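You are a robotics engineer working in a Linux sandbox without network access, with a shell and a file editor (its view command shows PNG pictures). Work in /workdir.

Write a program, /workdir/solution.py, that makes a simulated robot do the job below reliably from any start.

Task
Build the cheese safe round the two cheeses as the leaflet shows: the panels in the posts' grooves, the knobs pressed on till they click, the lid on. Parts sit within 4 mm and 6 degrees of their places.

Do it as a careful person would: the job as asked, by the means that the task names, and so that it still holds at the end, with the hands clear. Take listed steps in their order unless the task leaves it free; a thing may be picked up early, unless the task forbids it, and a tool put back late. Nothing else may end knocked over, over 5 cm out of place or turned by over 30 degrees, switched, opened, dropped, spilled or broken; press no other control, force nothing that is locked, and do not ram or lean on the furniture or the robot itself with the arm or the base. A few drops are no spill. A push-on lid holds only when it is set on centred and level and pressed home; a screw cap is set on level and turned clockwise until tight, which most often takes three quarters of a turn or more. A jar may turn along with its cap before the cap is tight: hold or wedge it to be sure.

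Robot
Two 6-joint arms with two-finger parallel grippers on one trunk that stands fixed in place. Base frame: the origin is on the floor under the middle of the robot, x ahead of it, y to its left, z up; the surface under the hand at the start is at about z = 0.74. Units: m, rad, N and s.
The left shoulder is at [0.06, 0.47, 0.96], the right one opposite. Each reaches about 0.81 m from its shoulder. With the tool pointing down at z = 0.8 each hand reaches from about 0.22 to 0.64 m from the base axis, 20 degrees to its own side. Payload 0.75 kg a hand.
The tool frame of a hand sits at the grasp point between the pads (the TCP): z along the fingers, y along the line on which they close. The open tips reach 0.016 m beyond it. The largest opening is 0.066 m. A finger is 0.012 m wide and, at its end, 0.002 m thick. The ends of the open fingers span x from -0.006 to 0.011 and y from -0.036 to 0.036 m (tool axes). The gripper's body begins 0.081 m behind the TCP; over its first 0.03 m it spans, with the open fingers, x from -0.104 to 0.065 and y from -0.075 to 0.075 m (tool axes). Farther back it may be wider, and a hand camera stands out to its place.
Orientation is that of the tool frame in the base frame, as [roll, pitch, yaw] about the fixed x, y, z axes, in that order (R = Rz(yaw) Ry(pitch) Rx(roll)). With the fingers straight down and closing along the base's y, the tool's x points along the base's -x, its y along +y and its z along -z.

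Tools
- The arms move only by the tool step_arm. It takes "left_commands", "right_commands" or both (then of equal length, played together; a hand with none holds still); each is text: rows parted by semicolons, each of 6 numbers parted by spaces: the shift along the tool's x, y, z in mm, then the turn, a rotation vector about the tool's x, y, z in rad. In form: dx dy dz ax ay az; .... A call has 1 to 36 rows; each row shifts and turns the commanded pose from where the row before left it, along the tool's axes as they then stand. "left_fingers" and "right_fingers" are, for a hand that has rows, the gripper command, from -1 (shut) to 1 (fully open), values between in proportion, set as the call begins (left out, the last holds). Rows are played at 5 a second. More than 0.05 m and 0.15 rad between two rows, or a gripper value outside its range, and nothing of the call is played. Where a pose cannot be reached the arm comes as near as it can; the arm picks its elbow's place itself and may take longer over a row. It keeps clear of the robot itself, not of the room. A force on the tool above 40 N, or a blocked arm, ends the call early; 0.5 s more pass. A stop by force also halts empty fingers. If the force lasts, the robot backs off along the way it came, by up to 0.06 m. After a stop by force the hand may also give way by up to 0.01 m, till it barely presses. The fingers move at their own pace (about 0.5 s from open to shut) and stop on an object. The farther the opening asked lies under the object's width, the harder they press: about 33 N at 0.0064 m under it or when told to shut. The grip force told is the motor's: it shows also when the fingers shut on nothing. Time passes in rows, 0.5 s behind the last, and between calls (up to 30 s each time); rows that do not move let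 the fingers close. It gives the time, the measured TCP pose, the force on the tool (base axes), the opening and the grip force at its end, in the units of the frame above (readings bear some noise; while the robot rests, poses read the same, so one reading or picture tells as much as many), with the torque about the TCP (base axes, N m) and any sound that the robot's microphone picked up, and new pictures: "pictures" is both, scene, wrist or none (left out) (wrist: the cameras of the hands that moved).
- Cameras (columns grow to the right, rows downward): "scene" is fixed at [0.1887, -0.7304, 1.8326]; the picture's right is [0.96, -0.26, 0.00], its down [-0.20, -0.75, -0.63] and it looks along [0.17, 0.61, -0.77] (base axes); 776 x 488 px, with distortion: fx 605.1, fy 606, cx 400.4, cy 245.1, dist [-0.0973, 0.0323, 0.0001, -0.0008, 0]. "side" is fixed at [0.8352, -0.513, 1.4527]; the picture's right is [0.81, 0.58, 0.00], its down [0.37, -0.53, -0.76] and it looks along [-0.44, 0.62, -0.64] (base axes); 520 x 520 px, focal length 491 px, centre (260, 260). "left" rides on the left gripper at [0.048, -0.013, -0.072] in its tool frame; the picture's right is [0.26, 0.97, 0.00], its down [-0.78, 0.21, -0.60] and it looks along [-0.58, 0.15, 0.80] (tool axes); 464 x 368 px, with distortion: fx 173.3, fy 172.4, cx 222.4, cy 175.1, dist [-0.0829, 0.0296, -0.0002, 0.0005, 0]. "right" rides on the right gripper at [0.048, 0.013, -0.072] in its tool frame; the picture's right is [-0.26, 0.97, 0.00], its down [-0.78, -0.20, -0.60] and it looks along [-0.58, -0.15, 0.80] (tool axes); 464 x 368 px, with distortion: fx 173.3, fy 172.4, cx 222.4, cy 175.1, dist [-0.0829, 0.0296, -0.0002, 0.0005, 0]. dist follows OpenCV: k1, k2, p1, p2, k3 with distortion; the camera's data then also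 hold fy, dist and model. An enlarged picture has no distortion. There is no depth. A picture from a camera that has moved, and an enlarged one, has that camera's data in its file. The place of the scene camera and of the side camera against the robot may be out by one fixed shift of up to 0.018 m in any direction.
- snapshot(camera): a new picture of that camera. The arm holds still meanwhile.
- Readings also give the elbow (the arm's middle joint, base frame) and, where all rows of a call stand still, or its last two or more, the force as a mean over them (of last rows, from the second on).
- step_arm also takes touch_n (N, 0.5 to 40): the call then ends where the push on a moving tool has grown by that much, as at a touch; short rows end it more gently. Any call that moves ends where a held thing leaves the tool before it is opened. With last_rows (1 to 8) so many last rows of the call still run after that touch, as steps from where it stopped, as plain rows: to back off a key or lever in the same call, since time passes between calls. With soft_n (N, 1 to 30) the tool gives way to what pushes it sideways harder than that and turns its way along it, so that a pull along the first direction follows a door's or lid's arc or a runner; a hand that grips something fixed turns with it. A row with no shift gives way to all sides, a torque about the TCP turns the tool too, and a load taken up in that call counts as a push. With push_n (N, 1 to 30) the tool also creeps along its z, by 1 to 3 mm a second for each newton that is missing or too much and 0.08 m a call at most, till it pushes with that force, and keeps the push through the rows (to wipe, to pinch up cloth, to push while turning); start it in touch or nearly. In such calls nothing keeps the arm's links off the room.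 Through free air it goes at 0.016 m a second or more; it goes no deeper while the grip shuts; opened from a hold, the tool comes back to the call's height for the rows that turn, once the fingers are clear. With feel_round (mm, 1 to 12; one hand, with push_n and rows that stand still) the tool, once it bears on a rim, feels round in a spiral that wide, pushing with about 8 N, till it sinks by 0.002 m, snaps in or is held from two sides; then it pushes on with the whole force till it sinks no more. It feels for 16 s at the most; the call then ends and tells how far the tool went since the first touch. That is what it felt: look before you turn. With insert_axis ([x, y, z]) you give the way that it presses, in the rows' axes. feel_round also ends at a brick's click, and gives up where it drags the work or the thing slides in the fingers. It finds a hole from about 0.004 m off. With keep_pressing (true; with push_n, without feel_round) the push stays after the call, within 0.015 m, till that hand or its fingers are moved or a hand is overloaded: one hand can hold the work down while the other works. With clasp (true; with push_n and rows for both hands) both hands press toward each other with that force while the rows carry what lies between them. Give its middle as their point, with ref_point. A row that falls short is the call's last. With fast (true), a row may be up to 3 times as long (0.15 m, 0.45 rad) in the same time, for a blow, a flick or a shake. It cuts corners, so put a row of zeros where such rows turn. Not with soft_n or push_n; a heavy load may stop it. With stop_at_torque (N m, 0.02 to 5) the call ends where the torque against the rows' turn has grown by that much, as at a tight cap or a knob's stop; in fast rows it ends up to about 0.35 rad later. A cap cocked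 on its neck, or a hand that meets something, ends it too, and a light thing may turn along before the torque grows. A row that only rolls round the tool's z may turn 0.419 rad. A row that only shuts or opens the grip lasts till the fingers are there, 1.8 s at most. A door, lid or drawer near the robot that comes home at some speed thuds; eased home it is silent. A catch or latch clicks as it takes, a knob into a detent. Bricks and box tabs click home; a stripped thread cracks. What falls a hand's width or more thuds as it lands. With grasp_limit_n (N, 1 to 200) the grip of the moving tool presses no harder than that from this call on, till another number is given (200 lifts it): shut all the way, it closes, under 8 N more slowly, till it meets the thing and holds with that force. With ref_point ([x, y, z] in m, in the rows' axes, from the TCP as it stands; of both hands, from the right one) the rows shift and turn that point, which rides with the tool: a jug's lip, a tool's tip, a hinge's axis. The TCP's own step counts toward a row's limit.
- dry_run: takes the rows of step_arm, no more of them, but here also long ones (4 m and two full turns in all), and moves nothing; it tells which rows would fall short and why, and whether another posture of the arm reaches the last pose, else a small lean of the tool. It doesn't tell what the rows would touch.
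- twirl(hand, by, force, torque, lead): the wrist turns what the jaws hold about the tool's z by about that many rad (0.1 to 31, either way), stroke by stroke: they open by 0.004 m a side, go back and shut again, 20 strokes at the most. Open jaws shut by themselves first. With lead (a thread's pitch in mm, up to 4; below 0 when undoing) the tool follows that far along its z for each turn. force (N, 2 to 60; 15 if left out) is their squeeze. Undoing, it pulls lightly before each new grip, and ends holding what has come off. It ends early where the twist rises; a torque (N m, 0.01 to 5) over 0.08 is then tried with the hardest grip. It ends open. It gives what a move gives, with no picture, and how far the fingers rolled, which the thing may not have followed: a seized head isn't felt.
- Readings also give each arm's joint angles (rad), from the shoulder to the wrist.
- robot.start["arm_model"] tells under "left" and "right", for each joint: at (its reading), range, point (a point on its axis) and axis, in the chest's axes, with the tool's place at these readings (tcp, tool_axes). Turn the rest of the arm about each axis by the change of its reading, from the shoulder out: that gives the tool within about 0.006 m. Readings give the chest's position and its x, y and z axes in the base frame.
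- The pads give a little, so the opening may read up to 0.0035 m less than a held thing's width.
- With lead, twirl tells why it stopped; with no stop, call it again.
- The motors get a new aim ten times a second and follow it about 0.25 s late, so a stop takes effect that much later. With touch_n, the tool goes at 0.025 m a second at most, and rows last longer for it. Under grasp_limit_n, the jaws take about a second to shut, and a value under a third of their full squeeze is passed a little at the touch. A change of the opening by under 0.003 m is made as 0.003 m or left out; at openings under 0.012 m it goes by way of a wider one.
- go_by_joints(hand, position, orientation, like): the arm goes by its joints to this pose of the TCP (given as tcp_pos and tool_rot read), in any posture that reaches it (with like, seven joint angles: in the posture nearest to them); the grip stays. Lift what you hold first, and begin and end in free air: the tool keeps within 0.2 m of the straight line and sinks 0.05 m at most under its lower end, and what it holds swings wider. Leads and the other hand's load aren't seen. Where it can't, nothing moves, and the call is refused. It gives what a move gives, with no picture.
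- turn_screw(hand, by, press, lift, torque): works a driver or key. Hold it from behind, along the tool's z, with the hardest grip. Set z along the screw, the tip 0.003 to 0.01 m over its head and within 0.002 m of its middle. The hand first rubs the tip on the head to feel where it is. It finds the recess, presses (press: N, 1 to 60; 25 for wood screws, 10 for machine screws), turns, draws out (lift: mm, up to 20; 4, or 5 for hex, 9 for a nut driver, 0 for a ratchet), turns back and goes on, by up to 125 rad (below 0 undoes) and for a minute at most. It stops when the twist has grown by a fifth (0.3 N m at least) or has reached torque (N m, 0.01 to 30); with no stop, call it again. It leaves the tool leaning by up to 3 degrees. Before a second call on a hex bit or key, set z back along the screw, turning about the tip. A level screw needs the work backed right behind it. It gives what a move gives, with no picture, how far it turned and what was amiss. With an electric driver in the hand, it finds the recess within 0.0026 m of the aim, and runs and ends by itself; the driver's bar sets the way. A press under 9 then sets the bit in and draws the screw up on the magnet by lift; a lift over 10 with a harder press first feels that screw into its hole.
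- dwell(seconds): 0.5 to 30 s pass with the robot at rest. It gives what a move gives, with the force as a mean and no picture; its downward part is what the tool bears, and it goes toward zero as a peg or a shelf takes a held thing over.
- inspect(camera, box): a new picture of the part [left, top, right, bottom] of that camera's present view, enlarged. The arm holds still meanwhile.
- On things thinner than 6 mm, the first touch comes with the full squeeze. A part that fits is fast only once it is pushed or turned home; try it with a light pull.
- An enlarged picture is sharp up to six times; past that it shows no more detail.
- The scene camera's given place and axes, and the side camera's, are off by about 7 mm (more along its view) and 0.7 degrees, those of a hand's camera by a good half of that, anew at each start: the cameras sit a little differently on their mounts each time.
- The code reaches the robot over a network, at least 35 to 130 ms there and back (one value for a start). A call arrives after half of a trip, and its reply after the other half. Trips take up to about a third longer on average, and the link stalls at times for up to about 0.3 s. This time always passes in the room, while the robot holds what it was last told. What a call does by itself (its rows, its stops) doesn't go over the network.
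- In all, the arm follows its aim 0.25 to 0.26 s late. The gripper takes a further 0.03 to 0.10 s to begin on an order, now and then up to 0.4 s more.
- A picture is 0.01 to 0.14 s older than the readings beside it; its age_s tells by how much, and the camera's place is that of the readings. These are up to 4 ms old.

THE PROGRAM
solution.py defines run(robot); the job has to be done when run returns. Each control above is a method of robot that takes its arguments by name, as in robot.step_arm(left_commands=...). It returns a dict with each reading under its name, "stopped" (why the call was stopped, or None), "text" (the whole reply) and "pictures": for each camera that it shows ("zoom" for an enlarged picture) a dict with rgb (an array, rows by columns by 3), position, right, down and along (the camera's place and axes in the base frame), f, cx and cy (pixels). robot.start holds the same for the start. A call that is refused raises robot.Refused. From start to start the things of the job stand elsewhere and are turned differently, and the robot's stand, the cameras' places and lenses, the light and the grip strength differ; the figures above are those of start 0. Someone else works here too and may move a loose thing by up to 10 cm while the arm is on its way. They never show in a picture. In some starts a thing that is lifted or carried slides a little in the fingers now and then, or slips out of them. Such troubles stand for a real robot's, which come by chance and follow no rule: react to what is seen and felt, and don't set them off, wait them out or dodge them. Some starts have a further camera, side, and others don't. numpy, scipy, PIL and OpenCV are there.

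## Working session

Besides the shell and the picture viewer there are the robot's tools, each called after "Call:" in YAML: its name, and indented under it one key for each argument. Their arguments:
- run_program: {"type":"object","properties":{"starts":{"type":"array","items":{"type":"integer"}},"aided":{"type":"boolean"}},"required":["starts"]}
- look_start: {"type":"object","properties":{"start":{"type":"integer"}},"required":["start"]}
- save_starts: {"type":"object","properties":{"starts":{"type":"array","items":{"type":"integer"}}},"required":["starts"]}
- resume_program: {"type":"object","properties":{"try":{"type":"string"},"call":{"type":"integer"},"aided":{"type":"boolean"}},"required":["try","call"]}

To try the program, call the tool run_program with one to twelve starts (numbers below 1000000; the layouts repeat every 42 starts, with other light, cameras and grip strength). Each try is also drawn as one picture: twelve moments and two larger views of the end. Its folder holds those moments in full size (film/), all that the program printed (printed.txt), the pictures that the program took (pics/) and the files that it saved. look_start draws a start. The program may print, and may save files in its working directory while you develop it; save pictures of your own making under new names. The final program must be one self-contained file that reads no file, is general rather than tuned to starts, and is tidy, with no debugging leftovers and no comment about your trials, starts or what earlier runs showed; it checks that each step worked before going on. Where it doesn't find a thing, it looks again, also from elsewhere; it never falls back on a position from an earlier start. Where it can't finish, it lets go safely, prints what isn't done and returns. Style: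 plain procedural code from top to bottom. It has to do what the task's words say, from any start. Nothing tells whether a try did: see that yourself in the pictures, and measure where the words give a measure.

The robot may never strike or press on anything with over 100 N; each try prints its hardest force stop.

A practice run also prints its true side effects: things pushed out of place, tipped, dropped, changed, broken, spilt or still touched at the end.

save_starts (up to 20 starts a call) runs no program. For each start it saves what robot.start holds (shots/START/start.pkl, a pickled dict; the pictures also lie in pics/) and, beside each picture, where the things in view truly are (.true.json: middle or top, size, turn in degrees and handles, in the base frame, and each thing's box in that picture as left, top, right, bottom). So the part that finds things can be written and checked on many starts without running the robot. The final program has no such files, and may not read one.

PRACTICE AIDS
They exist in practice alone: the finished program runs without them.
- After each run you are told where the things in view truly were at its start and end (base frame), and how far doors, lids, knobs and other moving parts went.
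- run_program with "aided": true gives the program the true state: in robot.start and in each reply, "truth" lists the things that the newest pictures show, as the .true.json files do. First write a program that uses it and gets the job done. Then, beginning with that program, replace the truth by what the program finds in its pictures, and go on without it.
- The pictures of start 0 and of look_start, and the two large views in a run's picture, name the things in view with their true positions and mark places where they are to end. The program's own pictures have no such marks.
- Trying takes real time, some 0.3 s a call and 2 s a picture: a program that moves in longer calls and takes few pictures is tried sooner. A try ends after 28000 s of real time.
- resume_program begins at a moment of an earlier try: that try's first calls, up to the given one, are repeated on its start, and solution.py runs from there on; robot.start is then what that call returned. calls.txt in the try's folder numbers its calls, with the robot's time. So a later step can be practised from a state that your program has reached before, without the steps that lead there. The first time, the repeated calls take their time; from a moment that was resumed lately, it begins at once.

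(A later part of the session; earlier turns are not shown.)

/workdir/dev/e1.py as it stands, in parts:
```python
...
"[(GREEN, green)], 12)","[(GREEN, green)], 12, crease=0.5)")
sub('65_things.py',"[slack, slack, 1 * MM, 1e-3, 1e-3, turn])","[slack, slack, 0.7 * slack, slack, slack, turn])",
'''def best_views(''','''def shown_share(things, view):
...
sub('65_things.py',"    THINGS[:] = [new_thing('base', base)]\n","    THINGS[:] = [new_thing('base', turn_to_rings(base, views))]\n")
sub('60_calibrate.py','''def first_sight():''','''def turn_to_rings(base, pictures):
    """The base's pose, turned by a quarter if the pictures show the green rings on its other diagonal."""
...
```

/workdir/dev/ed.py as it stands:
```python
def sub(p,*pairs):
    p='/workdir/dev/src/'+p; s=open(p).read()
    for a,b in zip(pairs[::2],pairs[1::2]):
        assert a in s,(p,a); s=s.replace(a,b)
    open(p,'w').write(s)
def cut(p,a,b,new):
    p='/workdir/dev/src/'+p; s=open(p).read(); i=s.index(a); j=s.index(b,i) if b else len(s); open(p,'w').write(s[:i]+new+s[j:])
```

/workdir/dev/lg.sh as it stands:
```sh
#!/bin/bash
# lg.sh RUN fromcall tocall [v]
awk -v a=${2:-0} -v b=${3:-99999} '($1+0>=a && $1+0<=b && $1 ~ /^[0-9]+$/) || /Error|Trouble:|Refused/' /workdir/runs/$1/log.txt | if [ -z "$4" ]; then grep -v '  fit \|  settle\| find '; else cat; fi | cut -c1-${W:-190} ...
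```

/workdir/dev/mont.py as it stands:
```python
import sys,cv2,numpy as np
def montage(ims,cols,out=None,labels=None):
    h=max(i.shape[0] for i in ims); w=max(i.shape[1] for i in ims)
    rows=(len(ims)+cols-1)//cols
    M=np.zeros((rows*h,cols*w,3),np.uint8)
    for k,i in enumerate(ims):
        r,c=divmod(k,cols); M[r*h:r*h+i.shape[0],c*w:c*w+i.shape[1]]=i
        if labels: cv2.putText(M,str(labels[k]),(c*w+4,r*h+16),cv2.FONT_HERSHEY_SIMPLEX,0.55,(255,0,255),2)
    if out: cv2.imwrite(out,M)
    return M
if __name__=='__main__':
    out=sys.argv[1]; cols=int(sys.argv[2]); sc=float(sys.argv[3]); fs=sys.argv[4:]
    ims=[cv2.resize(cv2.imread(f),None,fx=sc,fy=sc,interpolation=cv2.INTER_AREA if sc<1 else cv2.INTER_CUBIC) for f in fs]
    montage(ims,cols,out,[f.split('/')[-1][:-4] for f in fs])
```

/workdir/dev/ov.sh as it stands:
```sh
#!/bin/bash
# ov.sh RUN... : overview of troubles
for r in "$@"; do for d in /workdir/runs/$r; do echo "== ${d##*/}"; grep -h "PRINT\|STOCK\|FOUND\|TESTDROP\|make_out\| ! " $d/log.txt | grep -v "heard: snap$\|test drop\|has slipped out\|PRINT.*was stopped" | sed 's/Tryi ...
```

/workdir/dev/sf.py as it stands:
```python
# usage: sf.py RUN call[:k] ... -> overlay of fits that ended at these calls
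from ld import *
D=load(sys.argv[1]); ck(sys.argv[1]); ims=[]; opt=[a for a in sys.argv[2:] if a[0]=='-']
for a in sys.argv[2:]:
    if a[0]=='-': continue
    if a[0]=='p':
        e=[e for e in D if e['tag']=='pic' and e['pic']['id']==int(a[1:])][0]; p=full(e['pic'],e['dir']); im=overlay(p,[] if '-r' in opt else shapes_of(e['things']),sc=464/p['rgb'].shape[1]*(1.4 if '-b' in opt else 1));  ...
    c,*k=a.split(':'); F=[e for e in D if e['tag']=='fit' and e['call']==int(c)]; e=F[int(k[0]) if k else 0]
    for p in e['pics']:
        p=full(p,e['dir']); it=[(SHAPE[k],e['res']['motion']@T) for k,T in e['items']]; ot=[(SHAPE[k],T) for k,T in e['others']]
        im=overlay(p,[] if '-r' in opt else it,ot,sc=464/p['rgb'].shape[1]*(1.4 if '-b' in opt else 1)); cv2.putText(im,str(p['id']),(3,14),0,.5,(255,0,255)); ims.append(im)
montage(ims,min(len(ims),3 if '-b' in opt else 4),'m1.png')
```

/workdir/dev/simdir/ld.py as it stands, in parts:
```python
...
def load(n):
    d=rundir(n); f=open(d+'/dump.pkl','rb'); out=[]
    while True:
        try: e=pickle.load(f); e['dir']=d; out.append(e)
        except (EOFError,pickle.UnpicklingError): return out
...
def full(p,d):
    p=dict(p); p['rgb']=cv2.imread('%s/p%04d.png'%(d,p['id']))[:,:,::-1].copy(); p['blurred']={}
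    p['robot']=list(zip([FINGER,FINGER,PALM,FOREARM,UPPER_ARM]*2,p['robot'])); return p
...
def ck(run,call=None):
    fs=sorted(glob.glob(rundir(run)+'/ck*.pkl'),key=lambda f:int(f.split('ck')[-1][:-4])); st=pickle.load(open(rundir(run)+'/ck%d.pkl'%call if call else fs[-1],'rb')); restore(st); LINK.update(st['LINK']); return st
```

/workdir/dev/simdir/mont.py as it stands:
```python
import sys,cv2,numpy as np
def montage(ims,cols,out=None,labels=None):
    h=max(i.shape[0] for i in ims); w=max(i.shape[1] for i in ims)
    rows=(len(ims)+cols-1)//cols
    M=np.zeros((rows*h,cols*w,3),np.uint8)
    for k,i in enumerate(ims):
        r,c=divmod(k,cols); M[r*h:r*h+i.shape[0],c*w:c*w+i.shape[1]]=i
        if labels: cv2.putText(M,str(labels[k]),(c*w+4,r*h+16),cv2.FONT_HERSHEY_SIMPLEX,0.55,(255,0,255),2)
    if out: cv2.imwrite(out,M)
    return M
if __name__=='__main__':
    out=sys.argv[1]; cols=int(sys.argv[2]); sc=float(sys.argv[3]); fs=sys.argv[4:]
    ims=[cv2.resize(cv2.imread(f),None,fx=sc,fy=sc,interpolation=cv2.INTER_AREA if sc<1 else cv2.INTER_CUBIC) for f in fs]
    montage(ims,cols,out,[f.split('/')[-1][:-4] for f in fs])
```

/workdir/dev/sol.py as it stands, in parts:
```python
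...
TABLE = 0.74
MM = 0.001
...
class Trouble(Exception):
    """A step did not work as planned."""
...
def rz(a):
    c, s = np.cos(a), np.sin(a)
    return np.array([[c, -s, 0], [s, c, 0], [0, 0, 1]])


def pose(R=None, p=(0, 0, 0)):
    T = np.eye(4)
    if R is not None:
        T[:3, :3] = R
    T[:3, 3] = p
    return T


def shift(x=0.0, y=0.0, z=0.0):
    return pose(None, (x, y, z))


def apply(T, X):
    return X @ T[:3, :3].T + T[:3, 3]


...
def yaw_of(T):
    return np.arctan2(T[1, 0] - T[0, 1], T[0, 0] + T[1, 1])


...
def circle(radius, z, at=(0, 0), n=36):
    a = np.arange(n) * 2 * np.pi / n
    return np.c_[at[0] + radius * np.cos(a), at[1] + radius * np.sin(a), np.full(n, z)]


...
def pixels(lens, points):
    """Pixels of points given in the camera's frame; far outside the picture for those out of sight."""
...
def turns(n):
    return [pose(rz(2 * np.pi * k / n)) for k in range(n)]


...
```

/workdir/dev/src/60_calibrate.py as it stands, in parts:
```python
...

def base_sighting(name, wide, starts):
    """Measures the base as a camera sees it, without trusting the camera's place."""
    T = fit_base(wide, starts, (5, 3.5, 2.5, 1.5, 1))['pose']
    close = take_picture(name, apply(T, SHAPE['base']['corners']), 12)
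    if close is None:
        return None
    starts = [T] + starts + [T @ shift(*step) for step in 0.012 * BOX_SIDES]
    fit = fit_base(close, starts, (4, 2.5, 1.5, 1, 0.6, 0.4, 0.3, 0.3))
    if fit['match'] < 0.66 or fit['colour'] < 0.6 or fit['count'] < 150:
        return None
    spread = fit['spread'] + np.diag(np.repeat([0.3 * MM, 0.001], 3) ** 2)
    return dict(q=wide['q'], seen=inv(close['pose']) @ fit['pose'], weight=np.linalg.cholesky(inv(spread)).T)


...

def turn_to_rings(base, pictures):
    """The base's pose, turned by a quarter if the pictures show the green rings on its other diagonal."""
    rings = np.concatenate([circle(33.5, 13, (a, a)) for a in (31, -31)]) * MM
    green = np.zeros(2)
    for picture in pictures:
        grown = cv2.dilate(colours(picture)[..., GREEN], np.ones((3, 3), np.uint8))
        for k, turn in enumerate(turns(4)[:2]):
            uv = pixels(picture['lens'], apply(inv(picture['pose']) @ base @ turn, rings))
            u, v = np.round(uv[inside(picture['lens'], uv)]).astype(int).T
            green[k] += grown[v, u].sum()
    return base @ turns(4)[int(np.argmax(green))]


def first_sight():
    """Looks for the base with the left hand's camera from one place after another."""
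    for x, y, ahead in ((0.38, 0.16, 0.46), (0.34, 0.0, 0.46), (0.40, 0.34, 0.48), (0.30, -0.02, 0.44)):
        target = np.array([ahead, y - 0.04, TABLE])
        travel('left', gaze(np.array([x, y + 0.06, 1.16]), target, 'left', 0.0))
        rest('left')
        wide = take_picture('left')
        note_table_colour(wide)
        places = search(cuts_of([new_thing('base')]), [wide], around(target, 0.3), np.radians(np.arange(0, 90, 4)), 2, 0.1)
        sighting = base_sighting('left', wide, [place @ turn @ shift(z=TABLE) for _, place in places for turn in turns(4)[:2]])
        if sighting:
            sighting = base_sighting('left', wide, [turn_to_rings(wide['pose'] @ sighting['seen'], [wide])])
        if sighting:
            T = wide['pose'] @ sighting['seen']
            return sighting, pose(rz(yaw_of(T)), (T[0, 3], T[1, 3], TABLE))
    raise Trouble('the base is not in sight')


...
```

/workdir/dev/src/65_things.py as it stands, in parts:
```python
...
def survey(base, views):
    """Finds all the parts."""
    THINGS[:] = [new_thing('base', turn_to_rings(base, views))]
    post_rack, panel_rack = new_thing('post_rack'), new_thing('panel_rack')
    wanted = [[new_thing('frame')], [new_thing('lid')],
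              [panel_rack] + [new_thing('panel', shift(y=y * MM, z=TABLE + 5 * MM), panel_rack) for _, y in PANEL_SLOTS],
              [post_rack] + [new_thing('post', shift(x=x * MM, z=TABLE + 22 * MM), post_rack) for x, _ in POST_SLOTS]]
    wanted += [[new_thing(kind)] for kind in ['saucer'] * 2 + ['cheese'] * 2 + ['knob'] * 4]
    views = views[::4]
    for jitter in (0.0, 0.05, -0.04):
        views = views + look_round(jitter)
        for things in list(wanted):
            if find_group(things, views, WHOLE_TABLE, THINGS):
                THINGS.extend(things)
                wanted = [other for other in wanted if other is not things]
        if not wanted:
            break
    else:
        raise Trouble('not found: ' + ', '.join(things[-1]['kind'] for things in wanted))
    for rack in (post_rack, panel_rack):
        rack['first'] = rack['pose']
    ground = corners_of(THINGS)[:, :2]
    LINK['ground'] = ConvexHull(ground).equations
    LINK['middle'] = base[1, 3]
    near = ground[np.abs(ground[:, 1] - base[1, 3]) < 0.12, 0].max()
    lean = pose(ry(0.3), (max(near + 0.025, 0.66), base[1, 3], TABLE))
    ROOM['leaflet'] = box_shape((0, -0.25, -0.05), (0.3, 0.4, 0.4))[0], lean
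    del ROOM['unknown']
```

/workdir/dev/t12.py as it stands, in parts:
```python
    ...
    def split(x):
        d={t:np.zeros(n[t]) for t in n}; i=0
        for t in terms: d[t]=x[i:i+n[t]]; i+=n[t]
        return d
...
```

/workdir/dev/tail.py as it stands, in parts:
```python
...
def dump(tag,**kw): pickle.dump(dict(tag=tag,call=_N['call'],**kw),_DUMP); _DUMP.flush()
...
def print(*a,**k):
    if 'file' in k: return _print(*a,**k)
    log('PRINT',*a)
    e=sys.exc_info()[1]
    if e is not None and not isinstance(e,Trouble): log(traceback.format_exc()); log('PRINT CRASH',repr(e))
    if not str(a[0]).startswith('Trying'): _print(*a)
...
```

Call:
run_program:
  starts: [16,17,18,19,20,21,22,23]
  aided: true

```text
start 16: the program ran to its end; ended at 869 s after 802 calls; force stops 0; side effects: none; picture: runs/024_start16/film.png
truly, at the start (base frame, m): cheese safe base middle [0.497, 0.151, 0.754], turned -91.0 degrees; grooved corner post middle [0.315, 0.464, 0.823], turned -83.0 degrees; grooved corner post middle [0.322, 0.408, 0.823], turned -173.0 degrees; grooved corner post middle [0.329, 0.352, 0.823], turned -173.0 degrees; grooved corner post middle [0.336, 0.297, 0.823], turned 7.0 degrees; gauze panel middle [0.333, -0.08, 0.802], turned -83.0 degrees; gauze panel middle [0.375, -0.075, 0.802], turned -83.0 degrees; gauze panel middle [0.416, -0.069, 0.802], turned -83.0 degrees; gauze panel middle [0.458, -0.064, 0.802], turned -83.0 degrees; small clay saucer middle [0.389, 0.62, 0.75], turned -89.0 degrees; small hard cheese middle [0.333, -0.234, 0.762], turned 177.0 degrees; small clay saucer middle [0.66, 0.562, 0.75], turned -154.0 degrees; small hard cheese middle [0.349, -0.317, 0.762], turned 170.0 degrees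; top frame middle [0.533, 0.385, 0.746], turned -89.0 degrees; green safe lid middle [0.584, -0.201, 0.758], turned 89.0 degrees; red corner knob middle [0.311, 0.219, 0.751], turned 80.0 degrees
truly, at the end (base frame, m): cheese safe base middle [0.498, 0.15, 0.754], turned -91.0 degrees; grooved corner post middle [0.315, 0.464, 0.823], turned -83.0 degrees; grooved corner post middle [0.322, 0.408, 0.823], turned -173.0 degrees; grooved corner post middle [0.329, 0.352, 0.823], turned -173.0 degrees; grooved corner post middle [0.336, 0.297, 0.823], turned 7.0 degrees; gauze panel middle [0.333, -0.08, 0.802], turned -83.0 degrees; gauze panel middle [0.375, -0.075, 0.802], turned -83.0 degrees; gauze panel middle [0.416, -0.069, 0.802], turned -83.0 degrees; gauze panel middle [0.458, -0.064, 0.802], turned -83.0 degrees; small clay saucer middle [0.672, 0.175, 0.75], turned 150.0 degrees; small hard cheese middle [0.333, -0.234, 0.762], turned 177.0 degrees; small clay saucer middle [0.528, 0.379, 0.75], turned 38.0 degrees; small hard cheese middle [0.349, -0.317, 0.762], turned 170.0 degrees; top frame middle [0.533, 0.385, 0.746], turned -89.0 degrees; green safe lid middle [0.584, -0.201, 0.758], turned 89.0 degrees; red corner knob middle [0.311, 0.219, 0.751], turned 80.0 degrees
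Giving up: the saucer does not go into its place.
Not done: 2 of 2 saucers not in place; 2 of 2 cheeses not in place; 4 of 4 posts not in place; 4 of 4 panels not in place; 1 of 1 frames not in place; 4 of 4 knobs not in place; 1 of 1 lids not in place.

start 17: the program ran to its end; ended at 839 s after 714 calls; force stops 0; side effects: none; picture: runs/024_start17/film.png
truly, at the start (base frame, m): cheese safe base middle [0.567, 0.141, 0.754], turned -87.0 degrees; grooved corner post middle [0.395, 0.469, 0.823], turned -90.0 degrees; grooved corner post middle [0.395, 0.413, 0.823], turned 180.0 degrees; grooved corner post middle [0.395, 0.357, 0.823], turned 180.0 degrees; grooved corner post middle [0.395, 0.301, 0.823], turned 0.0 degrees; gauze panel middle [0.383, -0.076, 0.802], turned -89.0 degrees; gauze panel middle [0.425, -0.075, 0.802], turned -89.0 degrees; gauze panel middle [0.467, -0.075, 0.802], turned -89.0 degrees; gauze panel middle [0.509, -0.074, 0.802], turned -89.0 degrees; small clay saucer middle [0.408, 0.604, 0.75], turned -166.0 degrees; small hard cheese middle [0.43, -0.318, 0.762], turned -2.0 degrees; small clay saucer middle [0.641, 0.653, 0.75], turned -26.0 degrees; small hard cheese middle [0.579, -0.038, 0.762], turned -2.0 degrees; top frame middle [0.596, 0.379, 0.746], turned -86.0 degrees; green safe lid middle [0.647, -0.193, 0.758], turned -73.0 degrees; red corner knob middle [0.461, 0.384, 0.751], turned -16.0 degrees
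truly, at the end (base frame, m): cheese safe base middle [0.568, 0.14, 0.754], turned -87.0 degrees; grooved corner post middle [0.395, 0.469, 0.823], turned -90.0 degrees; grooved corner post middle [0.395, 0.413, 0.823], turned 180.0 degrees; grooved corner post middle [0.395, 0.357, 0.823], turned 180.0 degrees; grooved corner post middle [0.395, 0.301, 0.823], turned 0.0 degrees; gauze panel middle [0.383, -0.076, 0.802], turned -89.0 degrees; gauze panel middle [0.425, -0.075, 0.802], turned -89.0 degrees; gauze panel middle [0.467, -0.075, 0.802], turned -89.0 degrees; gauze panel middle [0.509, -0.074, 0.802], turned -89.0 degrees; small clay saucer middle [0.385, 0.109, 0.75], turned 136.0 degrees; small hard cheese middle [0.43, -0.318, 0.762], turned -2.0 degrees; small clay saucer middle [0.641, 0.653, 0.75], turned -26.0 degrees; small hard cheese middle [0.579, -0.038, 0.762], turned -2.0 degrees; top frame middle [0.596, 0.379, 0.746], turned -86.0 degrees; green safe lid middle [0.647, -0.193, 0.758], turned -73.0 degrees; red corner knob middle [0.461, 0.384, 0.751], turned -16.0 degrees
Giving up: the saucer does not go into its place.
Not done: 2 of 2 saucers not in place; 2 of 2 cheeses not in place; 4 of 4 posts not in place; 4 of 4 panels not in place; 1 of 1 frames not in place; 4 of 4 knobs not in place; 1 of 1 lids not in place.

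start 18: the program ran to its end; ended at 1972 s after 1506 calls; force stops 0; side effects: none; picture: runs/024_start18/film.png
truly, at the start (base frame, m): cheese safe base middle [0.537, 0.053, 0.754], turned -88.0 degrees; grooved corner post middle [0.327, 0.385, 0.823], turned -93.0 degrees; grooved corner post middle [0.325, 0.33, 0.823], turned 177.0 degrees; grooved corner post middle [0.322, 0.274, 0.823], turned 177.0 degrees; grooved corner post middle [0.32, 0.218, 0.823], turned -3.0 degrees; gauze panel middle [0.311, -0.195, 0.802], turned -92.0 degrees; gauze panel middle [0.353, -0.197, 0.802], turned -92.0 degrees; gauze panel middle [0.395, -0.198, 0.802], turned -92.0 degrees; gauze panel middle [0.437, -0.199, 0.802], turned -92.0 degrees; small clay saucer middle [0.322, 0.529, 0.75], turned -121.0 degrees; small hard cheese middle [0.405, -0.362, 0.762], turned 137.0 degrees; small clay saucer middle [0.572, 0.484, 0.75], turned -4.0 degrees; small hard cheese middle [0.541, -0.29, 0.762], turned -77.0 degrees; top frame middle [0.514, 0.291, 0.746], turned 172.0 degrees; green safe lid middle [0.555, -0.151, 0.758], turned -91.0 degrees; red corner knob middle [0.349, 0.075, 0.751], turned 88.0 degrees
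truly, at the end (base frame, m): cheese safe base middle [0.465, 0.251, 0.754], turned -92.0 degrees; grooved corner post middle [0.553, 0.333, 0.829], turned 178.0 degrees; grooved corner post middle [0.547, 0.163, 0.829], turned 88.0 degrees; grooved corner post middle [0.383, 0.339, 0.829], turned -92.0 degrees; grooved corner post middle [0.377, 0.169, 0.829], turned -3.0 degrees; gauze panel middle [0.55, 0.248, 0.825], turned 88.0 degrees; gauze panel middle [0.38, 0.254, 0.825], turned -92.0 degrees; gauze panel middle [0.462, 0.166, 0.825], turned -2.0 degrees; gauze panel middle [0.467, 0.336, 0.825], turned -2.0 degrees; small clay saucer middle [0.434, 0.282, 0.76], turned 125.0 degrees; small hard cheese middle [0.436, 0.282, 0.777], turned -97.0 degrees; small clay saucer middle [0.495, 0.219, 0.76], turned -95.0 degrees; small hard cheese middle [0.496, 0.221, 0.777], turned -29.0 degrees; top frame middle [0.465, 0.251, 0.89], turned 178.0 degrees; green safe lid middle [0.466, 0.25, 0.907], turned -92.0 degrees; red corner knob middle [0.552, 0.333, 0.907], turned 124.0 degrees
The cheese safe is built.

start 19: the program ran to its end; ended at 2243 s after 1701 calls; force stops 0; side effects: none; picture: runs/024_start19/film.png
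truly, at the start (base frame, m): cheese safe base middle [0.554, 0.001, 0.754], turned -87.0 degrees; grooved corner post middle [0.416, 0.324, 0.823], turned -105.0 degrees; grooved corner post middle [0.401, 0.269, 0.823], turned 165.0 degrees; grooved corner post middle [0.387, 0.215, 0.823], turned 165.0 degrees; grooved corner post middle [0.373, 0.161, 0.823], turned -15.0 degrees; gauze panel middle [0.378, -0.246, 0.802], turned -75.0 degrees; gauze panel middle [0.419, -0.235, 0.802], turned -75.0 degrees; gauze panel middle [0.459, -0.224, 0.802], turned -75.0 degrees; gauze panel middle [0.5, -0.213, 0.802], turned -75.0 degrees; small clay saucer middle [0.403, 0.435, 0.75], turned 54.0 degrees; small hard cheese middle [0.593, -0.431, 0.762], turned 139.0 degrees; small clay saucer middle [0.635, 0.424, 0.75], turned -9.0 degrees; small hard cheese middle [0.476, -0.472, 0.762], turned 59.0 degrees; top frame middle [0.574, 0.241, 0.746], turned -6.0 degrees; green safe lid middle [0.668, -0.267, 0.758], turned 78.0 degrees; red corner knob middle [0.359, 0.022, 0.751], turned -136.0 degrees
truly, at the end (base frame, m): cheese safe base middle [0.55, 0.407, 0.754], turned -71.0 degrees; grooved corner post middle [0.602, 0.515, 0.829], turned -161.0 degrees; grooved corner post middle [0.658, 0.354, 0.829], turned 109.0 degrees; grooved corner post middle [0.442, 0.459, 0.829], turned -71.0 degrees; grooved corner post middle [0.498, 0.299, 0.829], turned 19.0 degrees; gauze panel middle [0.578, 0.326, 0.825], turned -161.0 degrees; gauze panel middle [0.47, 0.379, 0.825], turned -71.0 degrees; gauze panel middle [0.63, 0.435, 0.825], turned -71.0 degrees; gauze panel middle [0.522, 0.487, 0.825], turned -161.0 degrees; small clay saucer middle [0.511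, 0.424, 0.76], turned -162.0 degrees; small hard cheese middle [0.512, 0.426, 0.777], turned -132.0 degrees; small clay saucer middle [0.588, 0.387, 0.76], turned 20.0 degrees; small hard cheese middle [0.591, 0.387, 0.777], turned 168.0 degrees; top frame middle [0.55, 0.407, 0.89], turned 19.0 degrees; green safe lid middle [0.551, 0.407, 0.907], turned 109.0 degrees; red corner knob middle [0.602, 0.515, 0.907], turned -49.0 degrees
The cheese safe is built.

start 20: the program ran to its end; ended at 1782 s after 1443 calls; force stops 0; side effects: none; picture: runs/024_start20/film.png
truly, at the start (base frame, m): cheese safe base middle [0.503, 0.245, 0.754], turned -95.0 degrees; grooved corner post middle [0.343, 0.514, 0.823], turned -94.0 degrees; grooved corner post middle [0.34, 0.458, 0.823], turned 176.0 degrees; grooved corner post middle [0.336, 0.402, 0.823], turned 176.0 degrees; grooved corner post middle [0.333, 0.346, 0.823], turned -4.0 degrees; gauze panel middle [0.332, -0.028, 0.802], turned -90.0 degrees; gauze panel middle [0.374, -0.028, 0.802], turned -90.0 degrees; gauze panel middle [0.416, -0.028, 0.802], turned -90.0 degrees; gauze panel middle [0.458, -0.028, 0.802], turned -90.0 degrees; small clay saucer middle [0.487, 0.683, 0.75], turned 76.0 degrees; small hard cheese middle [0.352, -0.255, 0.762], turned -46.0 degrees; small clay saucer middle [0.339, 0.698, 0.75], turned -18.0 degrees; small hard cheese middle [0.53, -0.278, 0.762], turned -137.0 degrees; top frame middle [0.512, 0.502, 0.746], turned -3.0 degrees; green safe lid middle [0.591, -0.006, 0.758], turned -72.0 degrees; red corner knob middle [0.354, 0.251, 0.751], turned -70.0 degrees
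truly, at the end (base frame, m): cheese safe base middle [0.479, 0.399, 0.754], turned -93.0 degrees; grooved corner post middle [0.569, 0.479, 0.829], turned 176.0 degrees; grooved corner post middle [0.389, 0.32, 0.829], turned -3.0 degrees; grooved corner post middle [0.559, 0.31, 0.829], turned 87.0 degrees; gauze panel middle [0.484, 0.484, 0.825], turned -3.0 degrees; gauze panel middle [0.474, 0.314, 0.825], turned -3.0 degrees; gauze panel middle [0.564, 0.395, 0.825], turned -93.0 degrees; gauze panel middle [0.394, 0.405, 0.825], turned -93.0 degrees; small hard cheese middle [0.452, 0.431, 0.777], turned 76.0 degrees; small clay saucer middle [0.451, 0.431, 0.76], turned -50.0 degrees; small hard cheese middle [0.509, 0.367, 0.777], turned -10.0 degrees; top frame middle [0.479, 0.399, 0.89], turned 86.0 degrees; green safe lid middle [0.479, 0.398, 0.907], turned -94.0 degrees; red corner knob middle [0.569, 0.479, 0.907], turned 110.0 degrees; red corner knob middle [0.389, 0.32, 0.907], turned 154.0 degrees; red corner knob middle [0.399, 0.489, 0.907], turned -160.0 degrees
The cheese safe is built.

start 21: the program ran to its end; ended at 838 s after 528 calls; force stops 0; side effects: none; picture: runs/024_start21/film.png
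truly, at the start (base frame, m): cheese safe base middle [0.557, 0.013, 0.754], turned -88.0 degrees; grooved corner post middle [0.433, 0.331, 0.823], turned -94.0 degrees; grooved corner post middle [0.429, 0.275, 0.823], turned 176.0 degrees; grooved corner post middle [0.426, 0.219, 0.823], turned 176.0 degrees; grooved corner post middle [0.423, 0.163, 0.823], turned -4.0 degrees; gauze panel middle [0.364, -0.223, 0.802], turned -90.0 degrees; gauze panel middle [0.406, -0.224, 0.802], turned -90.0 degrees; gauze panel middle [0.448, -0.224, 0.802], turned -90.0 degrees; gauze panel middle [0.49, -0.224, 0.802], turned -90.0 degrees; small clay saucer middle [0.385, 0.433, 0.75], turned -101.0 degrees; small hard cheese middle [0.562, -0.482, 0.762], turned -22.0 degrees; small clay saucer middle [0.603, 0.513, 0.75], turned 173.0 degrees; small hard cheese middle [0.472, -0.378, 0.762], turned 27.0 degrees; top frame middle [0.597, 0.321, 0.746], turned -98.0 degrees; green safe lid middle [0.628, -0.264, 0.758], turned 1.0 degrees; red corner knob middle [0.371, 0.104, 0.751], turned -48.0 degrees
truly, at the end (base frame, m): cheese safe base middle [0.502, 0.481, 0.754], turned -94.0 degrees; grooved corner post middle [0.433, 0.331, 0.823], turned -94.0 degrees; grooved corner post middle [0.429, 0.275, 0.823], turned 176.0 degrees; grooved corner post middle [0.426, 0.219, 0.823], turned 176.0 degrees; grooved corner post middle [0.423, 0.163, 0.823], turned -4.0 degrees; gauze panel middle [0.364, -0.223, 0.802], turned -90.0 degrees; gauze panel middle [0.406, -0.224, 0.802], turned -90.0 degrees; gauze panel middle [0.448, -0.224, 0.802], turned -90.0 degrees; gauze panel middle [0.49, -0.224, 0.802], turned -90.0 degrees; small clay saucer middle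 [0.475, 0.515, 0.76], turned -114.0 degrees; small hard cheese middle [0.562, -0.482, 0.762], turned -22.0 degrees; small clay saucer middle [0.53, 0.45, 0.76], turned -180.0 degrees; small hard cheese middle [0.472, -0.378, 0.762], turned 27.0 degrees; top frame middle [0.542, 0.036, 0.746], turned 110.0 degrees; green safe lid middle [0.628, -0.264, 0.758], turned 1.0 degrees; red corner knob middle [0.371, 0.104, 0.751], turned -48.0 degrees
Giving up: there is no room to set the knob down.
Not done: 2 of 2 cheeses not in place; 4 of 4 posts not in place; 4 of 4 panels not in place; 1 of 1 frames not in place; 4 of 4 knobs not in place; 1 of 1 lids not in place.

start 22: the program ran to its end; ended at 1793 s after 1423 calls; force stops 0; side effects: none; picture: runs/024_start22/film.png
truly, at the start (base frame, m): cheese safe base middle [0.508, 0.039, 0.754], turned -88.0 degrees; grooved corner post middle [0.35, 0.37, 0.823], turned -99.0 degrees; grooved corner post middle [0.34, 0.315, 0.823], turned 171.0 degrees; grooved corner post middle [0.331, 0.259, 0.823], turned 171.0 degrees; grooved corner post middle [0.322, 0.204, 0.823], turned -9.0 degrees; gauze panel middle [0.332, -0.178, 0.802], turned -90.0 degrees; gauze panel middle [0.374, -0.178, 0.802], turned -90.0 degrees; gauze panel middle [0.416, -0.178, 0.802], turned -90.0 degrees; gauze panel middle [0.458, -0.178, 0.802], turned -90.0 degrees; small clay saucer middle [0.376, 0.558, 0.75], turned 51.0 degrees; small hard cheese middle [0.508, -0.32, 0.762], turned -179.0 degrees; small clay saucer middle [0.522, 0.523, 0.75], turned -52.0 degrees; small hard cheese middle [0.397, -0.349, 0.762], turned -137.0 degrees; top frame middle [0.526, 0.276, 0.746], turned 99.0 degrees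; green safe lid middle [0.57, -0.165, 0.758], turned -86.0 degrees; red corner knob middle [0.491, 0.44, 0.751], turned 39.0 degrees
truly, at the end (base frame, m): cheese safe base middle [0.486, 0.292, 0.754], turned -99.0 degrees; grooved corner post middle [0.557, 0.194, 0.829], turned 80.0 degrees; grooved corner post middle [0.584, 0.362, 0.829], turned 171.0 degrees; grooved corner post middle [0.416, 0.389, 0.829], turned -99.0 degrees; grooved corner post middle [0.389, 0.222, 0.829], turned -9.0 degrees; gauze panel middle [0.402, 0.306, 0.825], turned -99.0 degrees; gauze panel middle [0.472, 0.208, 0.825], turned -9.0 degrees; gauze panel middle [0.5, 0.376, 0.825], turned -9.0 degrees; small clay saucer middle [0.46, 0.326, 0.76], turned -25.0 degrees; small hard cheese middle [0.511, 0.256, 0.777], turned -178.0 degrees; small clay saucer middle [0.51, 0.256, 0.76], turned -168.0 degrees; small hard cheese middle [0.461, 0.328, 0.777], turned 82.0 degrees; top frame middle [0.487, 0.291, 0.89], turned 81.0 degrees; green safe lid middle [0.487, 0.291, 0.907], turned -100.0 degrees; red corner knob middle [0.557, 0.194, 0.907], turned -160.0 degrees; red corner knob middle [0.389, 0.222, 0.907], turned 140.0 degrees
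The cheese safe is built.

start 23: the program ran to its end; ended at 1678 s after 1403 calls; force stops 0; side effects: none; picture: runs/024_start23/film.png
truly, at the start (base frame, m): cheese safe base middle [0.551, 0.14, 0.754], turned 9.0 degrees; grooved corner post middle [0.322, 0.473, 0.823], turned -89.0 degrees; grooved corner post middle [0.323, 0.417, 0.823], turned -179.0 degrees; grooved corner post middle [0.324, 0.361, 0.823], turned -179.0 degrees; grooved corner post middle [0.326, 0.305, 0.823], turned 1.0 degrees; gauze panel middle [0.333, -0.124, 0.802], turned -83.0 degrees; gauze panel middle [0.375, -0.119, 0.802], turned -83.0 degrees; gauze panel middle [0.417, -0.114, 0.802], turned -83.0 degrees; gauze panel middle [0.458, -0.108, 0.802], turned -83.0 degrees; small clay saucer middle [0.362, 0.622, 0.75], turned 51.0 degrees; small hard cheese middle [0.346, -0.281, 0.762], turned 24.0 degrees; small clay saucer middle [0.516, 0.612, 0.75], turned -99.0 degrees; small hard cheese middle [0.509, -0.333, 0.762], turned -31.0 degrees; top frame middle [0.548, 0.403, 0.746], turned -95.0 degrees; green safe lid middle [0.582, -0.093, 0.758], turned -87.0 degrees; red corner knob middle [0.392, 0.129, 0.751], turned 123.0 degrees
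truly, at the end (base frame, m): cheese safe base middle [0.481, 0.354, 0.754], turned 2.0 degrees; grooved corner post middle [0.563, 0.442, 0.829], turned -178.0 degrees; grooved corner post middle [0.569, 0.272, 0.829], turned 93.0 degrees; grooved corner post middle [0.393, 0.436, 0.829], turned -88.0 degrees; grooved corner post middle [0.399, 0.266, 0.829], turned 2.0 degrees; gauze panel middle [0.484, 0.269, 0.825], turned 2.0 degrees; gauze panel middle [0.566, 0.357, 0.825], turned -88.0 degrees; gauze panel middle [0.397, 0.351, 0.825], turned -88.0 degrees; gauze panel middle [0.478, 0.439, 0.825], turned 2.0 degrees; small clay saucer middle [0.453, 0.322, 0.76], turned 13.0 degrees; small hard cheese middle [0.511, 0.386, 0.777], turned -14.0 degrees; small clay saucer middle [0.511, 0.385, 0.76], turned -162.0 degrees; small hard cheese middle [0.452, 0.323, 0.777], turned 70.0 degrees; top frame middle [0.481, 0.355, 0.89], turned -88.0 degrees; green safe lid middle [0.481, 0.355, 0.907], turned -88.0 degrees; red corner knob middle [0.569, 0.272, 0.907], turned 154.0 degrees
The cheese safe is built.
```

```bash
cd /workdir && W=120 N=14 bash dev/ov.sh '024_*'; W=120 bash dev/lg.sh 024_start16 120 200 | head -20; cd dev; python sf.py 024_start16 $(grep "fit base" ../runs/024_start16/log.txt | awk '$1>150{print $1":0"; exit}') $(grep "fit base" ../runs/024_start16/log.txt | awk '$1>150{print ""; exit}')
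```

```text
== 024_start16
 180 301 PRINT the saucer does not go into its place.
 784 845 PRINT Giving up: the saucer does not go into its place.
 802 869 PRINT Not done: 2 of 2 saucers not in place; 2 of 2 cheeses not in place; 4 of 4 posts not in place; 4 of 4 pan
== 024_start17
 129 267 STOCK moved [('saucer', array([501.1, 596.4, 740.7]))]
 129 267 PRINT the saucer has moved.
 186 323 PRINT the saucer does not go into its place.
 699 815 PRINT Giving up: the saucer does not go into its place.
 714 839 PRINT Not done: 2 of 2 saucers not in place; 2 of 2 cheeses not in place; 4 of 4 posts not in place; 4 of 4 pan
== 024_start18
1506 1972 PRINT The cheese safe is built.
== 024_start19
1517 2026 PRINT a straight move is out of reach.
1701 2243 PRINT The cheese safe is built.
== 024_start20
 84 166 PRINT the right arm did not arrive.
 501 776 STOCK moved [('cheese', array([ 428.6, -293.6, 740.5]))]
 501 776 PRINT the cheese has moved.
1443 1782 PRINT The cheese safe is built.
== 024_start21
 131 267 STOCK moved [('saucer', array([547.3, 498.1, 741. ]))]
 131 267 PRINT the saucer has moved.
 217 366 ! step_arm None | left hand out of reach, approached as far as the arm can: row 1 (row 1: joint 2 at its end (1
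 281 455 PRINT the grip on the frame failed.
 487 754 PRINT the knob cannot be set down with this grip.
 492 755 PRINT there is no room to set the knob down.
 522 808 PRINT Giving up: there is no room to set the knob down.
 523 808 ! step_arm stopped in row 1 (left hand): the force on the tool changed by as much as was asked
 528 838 PRINT Not done: 2 of 2 cheeses not in place; 4 of 4 posts not in place; 4 of 4 panels not in place; 1 of 1 fram
== 024_start22
 375 588 STOCK moved [('cheese', array([ 431.6, -300.9, 741.3]))]
 375 588 PRINT the cheese has moved.
1423 1793 PRINT The cheese safe is built.
== 024_start23
1187 1445 STOCK moved [('knob', array([304.1, 98. , 740.2]))]
1187 1445 PRINT the knob has moved.
1403 1678 PRINT The cheese safe is built.
 122 233 ===== saucer cpu 27 wall 194
 122 233 approach left saucer [397.7 621.2 738.1] tilt 17
 134 259 lower 0.0 [ 0. 1.6 -1.4 -0.2 -4. 1.2] F [ 2.5 -0.2 4.3]
 138 263 closed 3.7 27.2
 143 266 grip moved 0.9 w 3.7
 143 266 set_into left
 143 266 ===== set cpu 29 wall 220
 148 274 grip moved 0.7 w 3.7
 154 278 grip moved 0.8 w 3.7
 157 282 lower 5.3 [-1.2 2. -4.9 -5.2 -2.9 2.7] F [-12.1 9.9 8.2]
 164 286 grip moved 0.5 w 3.7
 168 290 lower 5.2 [-1.3 1.8 -4.9 -1.6 -5.8 -1.5] F [ 0.9 -1.1 8.6]
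 175 294 grip moved 1.0 w 3.7
 179 299 lower 5.6 [-1.7 2.8 -5.1 -7.2 -5.5 -4.8] F [-7.4 7. 7.5]
 180 301 PRINT Trying again: the saucer does not go into its place.
 180 301 ===== recover cpu 32 wall 268
 185 302 set_into left
 185 302 ===== set cpu 32 wall 271
 190 304 grip moved 1.1 w 3.7
 196 308 grip moved 1.0 w 3.7
```

View /workdir/dev/m1.png

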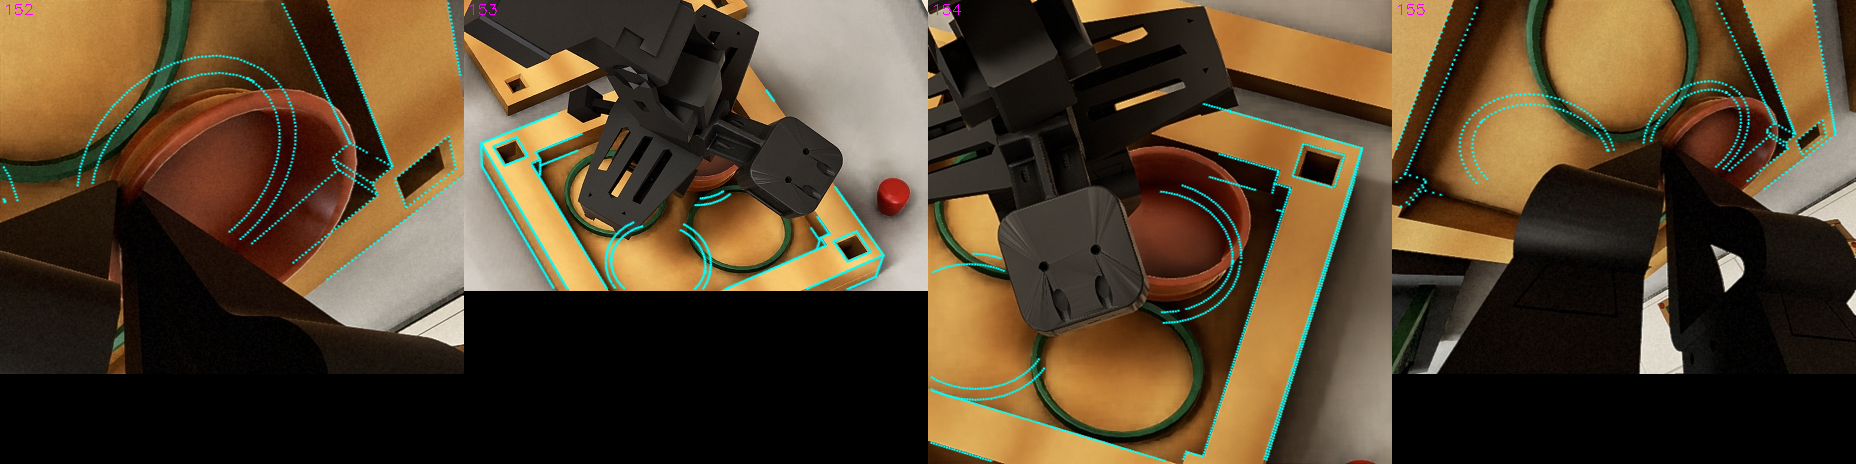

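```bash
cd /workdir/dev && cat > t58.py <<'E'
from ld import *
def lead(base,picture):
    r,g,_=np.moveaxis(picture['rgb']+10.0,2,0); green=(g-r)/(g+r); out=[]
    for turn in turns(4)[:2]:
        v=[]
        for rad in (33.5,27):
            uv=pixels(picture['lens'],apply(inv(picture['pose'])@base@turn,np.concatenate([circle(rad,13,(a,a)) for a in (31,-31)])*MM))
            u,w=np.clip(np.round(uv),0,picture['lens']['size']-1).astype(int).T; v.append(green[w,u])
        out.append(np.clip(v[0]-v[1],-.3,.3).mean())
    return out[0]-out[1]
for d in sorted(glob.glob('/workdir/runs/02[24]_start*')):
    run=d.split('/')[-1]; f=open(d+'/dump.pkl','rb'); best={}
    while True:
        e=pickle.load(f)
        if e['call']>100: break
        if e['tag']=='fit' and e['items'][0][0]=='base':
            k=e['pics'][0]['id']; m=e['res']['match']*e['res']['colour']
            if m>best.get(k,(0,))[0]: best[k]=(m,e)
    ck(run)
    print(run,' '.join('%d'%(100*lead(e['res']['motion']@e['items'][0][1],full(e['pics'][0],d))) for m,e in list(best.values())[:22]))
E
python t58.py
```

```text
022_start11 -3 29 10 30 -1 28 1 28 15 30 3 28 8 28 3 30 14 29 18 28 19 30
022_start12 6 30 4 30 -1 30 11 30 11 30 6 30 0 29 3 29 9 30 8 30 10 30
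022_start13 4 28 8 29 2 28 0 28 2 28 2 29 7 29 0 28 0 26 0 27 1 30
022_start14 0 -1 0 -27 -6 -28 0 -28 -1 -26 -9 -29 -1 -27 0 -27 0 -29 -16 -29 1 -25
022_start15 4 30 1 29 -1 27 0 27 0 30 10 30 13 29 1 30 12 30 2 28 0 30
022_start2 3 29 0 25 1 27 3 27 4 29 4 28 6 28 0 26 3 27 0 24 4 27
022_start4 -8 30 3 29 -2 27 -2 30 4 30 3 29 13 29 1 29 2 29 14 29 -1 30
022_start7 7 29 0 29 0 31 4 31 1 30 10 29 2 28 -2 30 1 30 10 29 -2 29
024_start16 6 30 30 0 28 4 29 5 31 10 30 11 31 13 30 9 29 1 27 -2 26 9
024_start17 2 30 30 10 29 0 28 3 30 -3 28 18 31 8 29 1 28 4 30 -1 27 4
024_start18 5 30 30 21 31 9 29 1 31 2 30 -2 28 20 31 2 30 0 29 11 30 0
024_start19 0 29 28 0 28 -2 27 4 29 -1 26 4 29 12 30 4 29 0 29 -1 23 3
024_start20 4 29 29 15 30 2 29 1 29 1 28 0 28 -1 28 -1 27 0 28 1 29 0
024_start21 1 25 25 0 28 -1 24 6 30 0 29 -1 28 9 30 2 29 0 30 15 31 1
024_start22 4 28 29 0 28 7 30 0 27 0 27 8 29 0 27 1 30 3 28 2 27 14
024_start23 2 30 30 -2 28 -2 28 -1 30 3 29 5 30 0 28 -3 26 19 31 10 30 6
```

```bash
cd /workdir/dev && cat > e4.py <<'E'
from ed import *
cut('60_calibrate.py',"def turn_to_rings(","def first_sight","")
sub('60_calibrate.py',"def base_sighting(",'''def rings_shown(base, picture):
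    """How much greener than the floor inside them the picture shows the rings of a base at this pose."""
    red, green, _ = np.moveaxis(picture['rgb'] + 10.0, 2, 0)
    shades = []
    for radius in (33.5, 27):
        points = np.concatenate([circle(radius, 13, (a, a)) for a in (31, -31)]) * MM
        uv = pixels(picture['lens'], apply(inv(picture['pose']) @ base, points))
        u, v = np.clip(np.round(uv), 0, picture['lens']['size'] - 1).astype(int).T
        shades.append((green - red)[v, u] / (green + red)[v, u])
    return np.clip(shades[0] - shades[1], -0.3, 0.3).mean()


def base_sighting(''',
'''        return None
    spread = fit''','''        return None
    if rings_shown(fit['pose'], close) < rings_shown(fit['pose'] @ turns(4)[1], close):
        return None
    spread = fit''')
cut('60_calibrate.py',"        sighting = base_sighting('left', wide, [place @ turn","    raise Trouble('the base is not in sight')",'''        for turn in turns(4)[:2]:
            sighting = base_sighting('left', wide, [place @ turn @ shift(z=TABLE) for _, place in places])
            if sighting:
                T = wide['pose'] @ sighting['seen']
                return sighting, pose(rz(yaw_of(T)), (T[0, 3], T[1, 3], TABLE))
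''')
sub('65_things.py',"turn_to_rings(base, views)","base")
E
python e4.py; cd ..; W=200 bash dev/lg.sh 024_start21 200 219 | tail -5;  W=120 bash dev/lg.sh 024_start21 260 300 | head -14; W=120 bash dev/lg.sh 024_start21 455 495 | grep -v "=====" | tail -16; W=150 bash dev/lg.sh 024_start19 1500 1518 | tail -6;  W=250 bash dev/lg.sh 024_start20 78 85 | tail -3
```

```text
 207 346 grip moved 3.5 w 3.7
 207 346 set_into left
 207 346 ===== set cpu 41 wall 311
 213 362 grip moved 3.7 w 3.4
 217 366 ! step_arm None | left hand out of reach, approached as far as the arm can: row 1 (row 1: joint 2 at its end (1 is at the shoulder); short by 0.006 m and 0.017 rad)
 274 446 lower 0.0 [ 0.5 0.3 1.7 -2.3 5.8 -1.9] F [ 3.5 -0.9 5.3]
 281 455 PRINT Trying again: the grip on the frame failed.
 281 455 ===== recover cpu 433 wall 843
 285 455 approach left frame [594.4 324.9 739.7] tilt 0
 459 718 closed 22.8 29.9
 467 727 slid [-0.5 1.5 0.3 -1.2 0.7 -3.1]
 467 727 approach left knob [407.3 46.5 739.1] tilt 0
 480 749 lower 0.0 [-0.1 -0.3 0.6 -0.9 -0.8 -0. ] F [ 1.9 -4. 3.7]
 482 751 closed 20.1 30.1
 487 754 grip moved 6.0 w 17.3
 487 754 set_down left [536. 284. 740.]
 487 754 PRINT Trying again: the knob cannot be set down with this grip.
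 492 755 put_away left
 492 755 PRINT Trying again: there is no room to set the knob down.
1511 2019 grip moved 2.1 w 20.5
1511 2019 set_into left
1511 2019 ===== set cpu 192 wall 2131
1516 2026 grip moved 0.6 w 20.5
1517 2026 PRINT Trying again: a straight move is out of reach.
1517 2026 ===== recover cpu 193 wall 2140
 84 166 PRINT Trying again: the right arm did not arrive.
```

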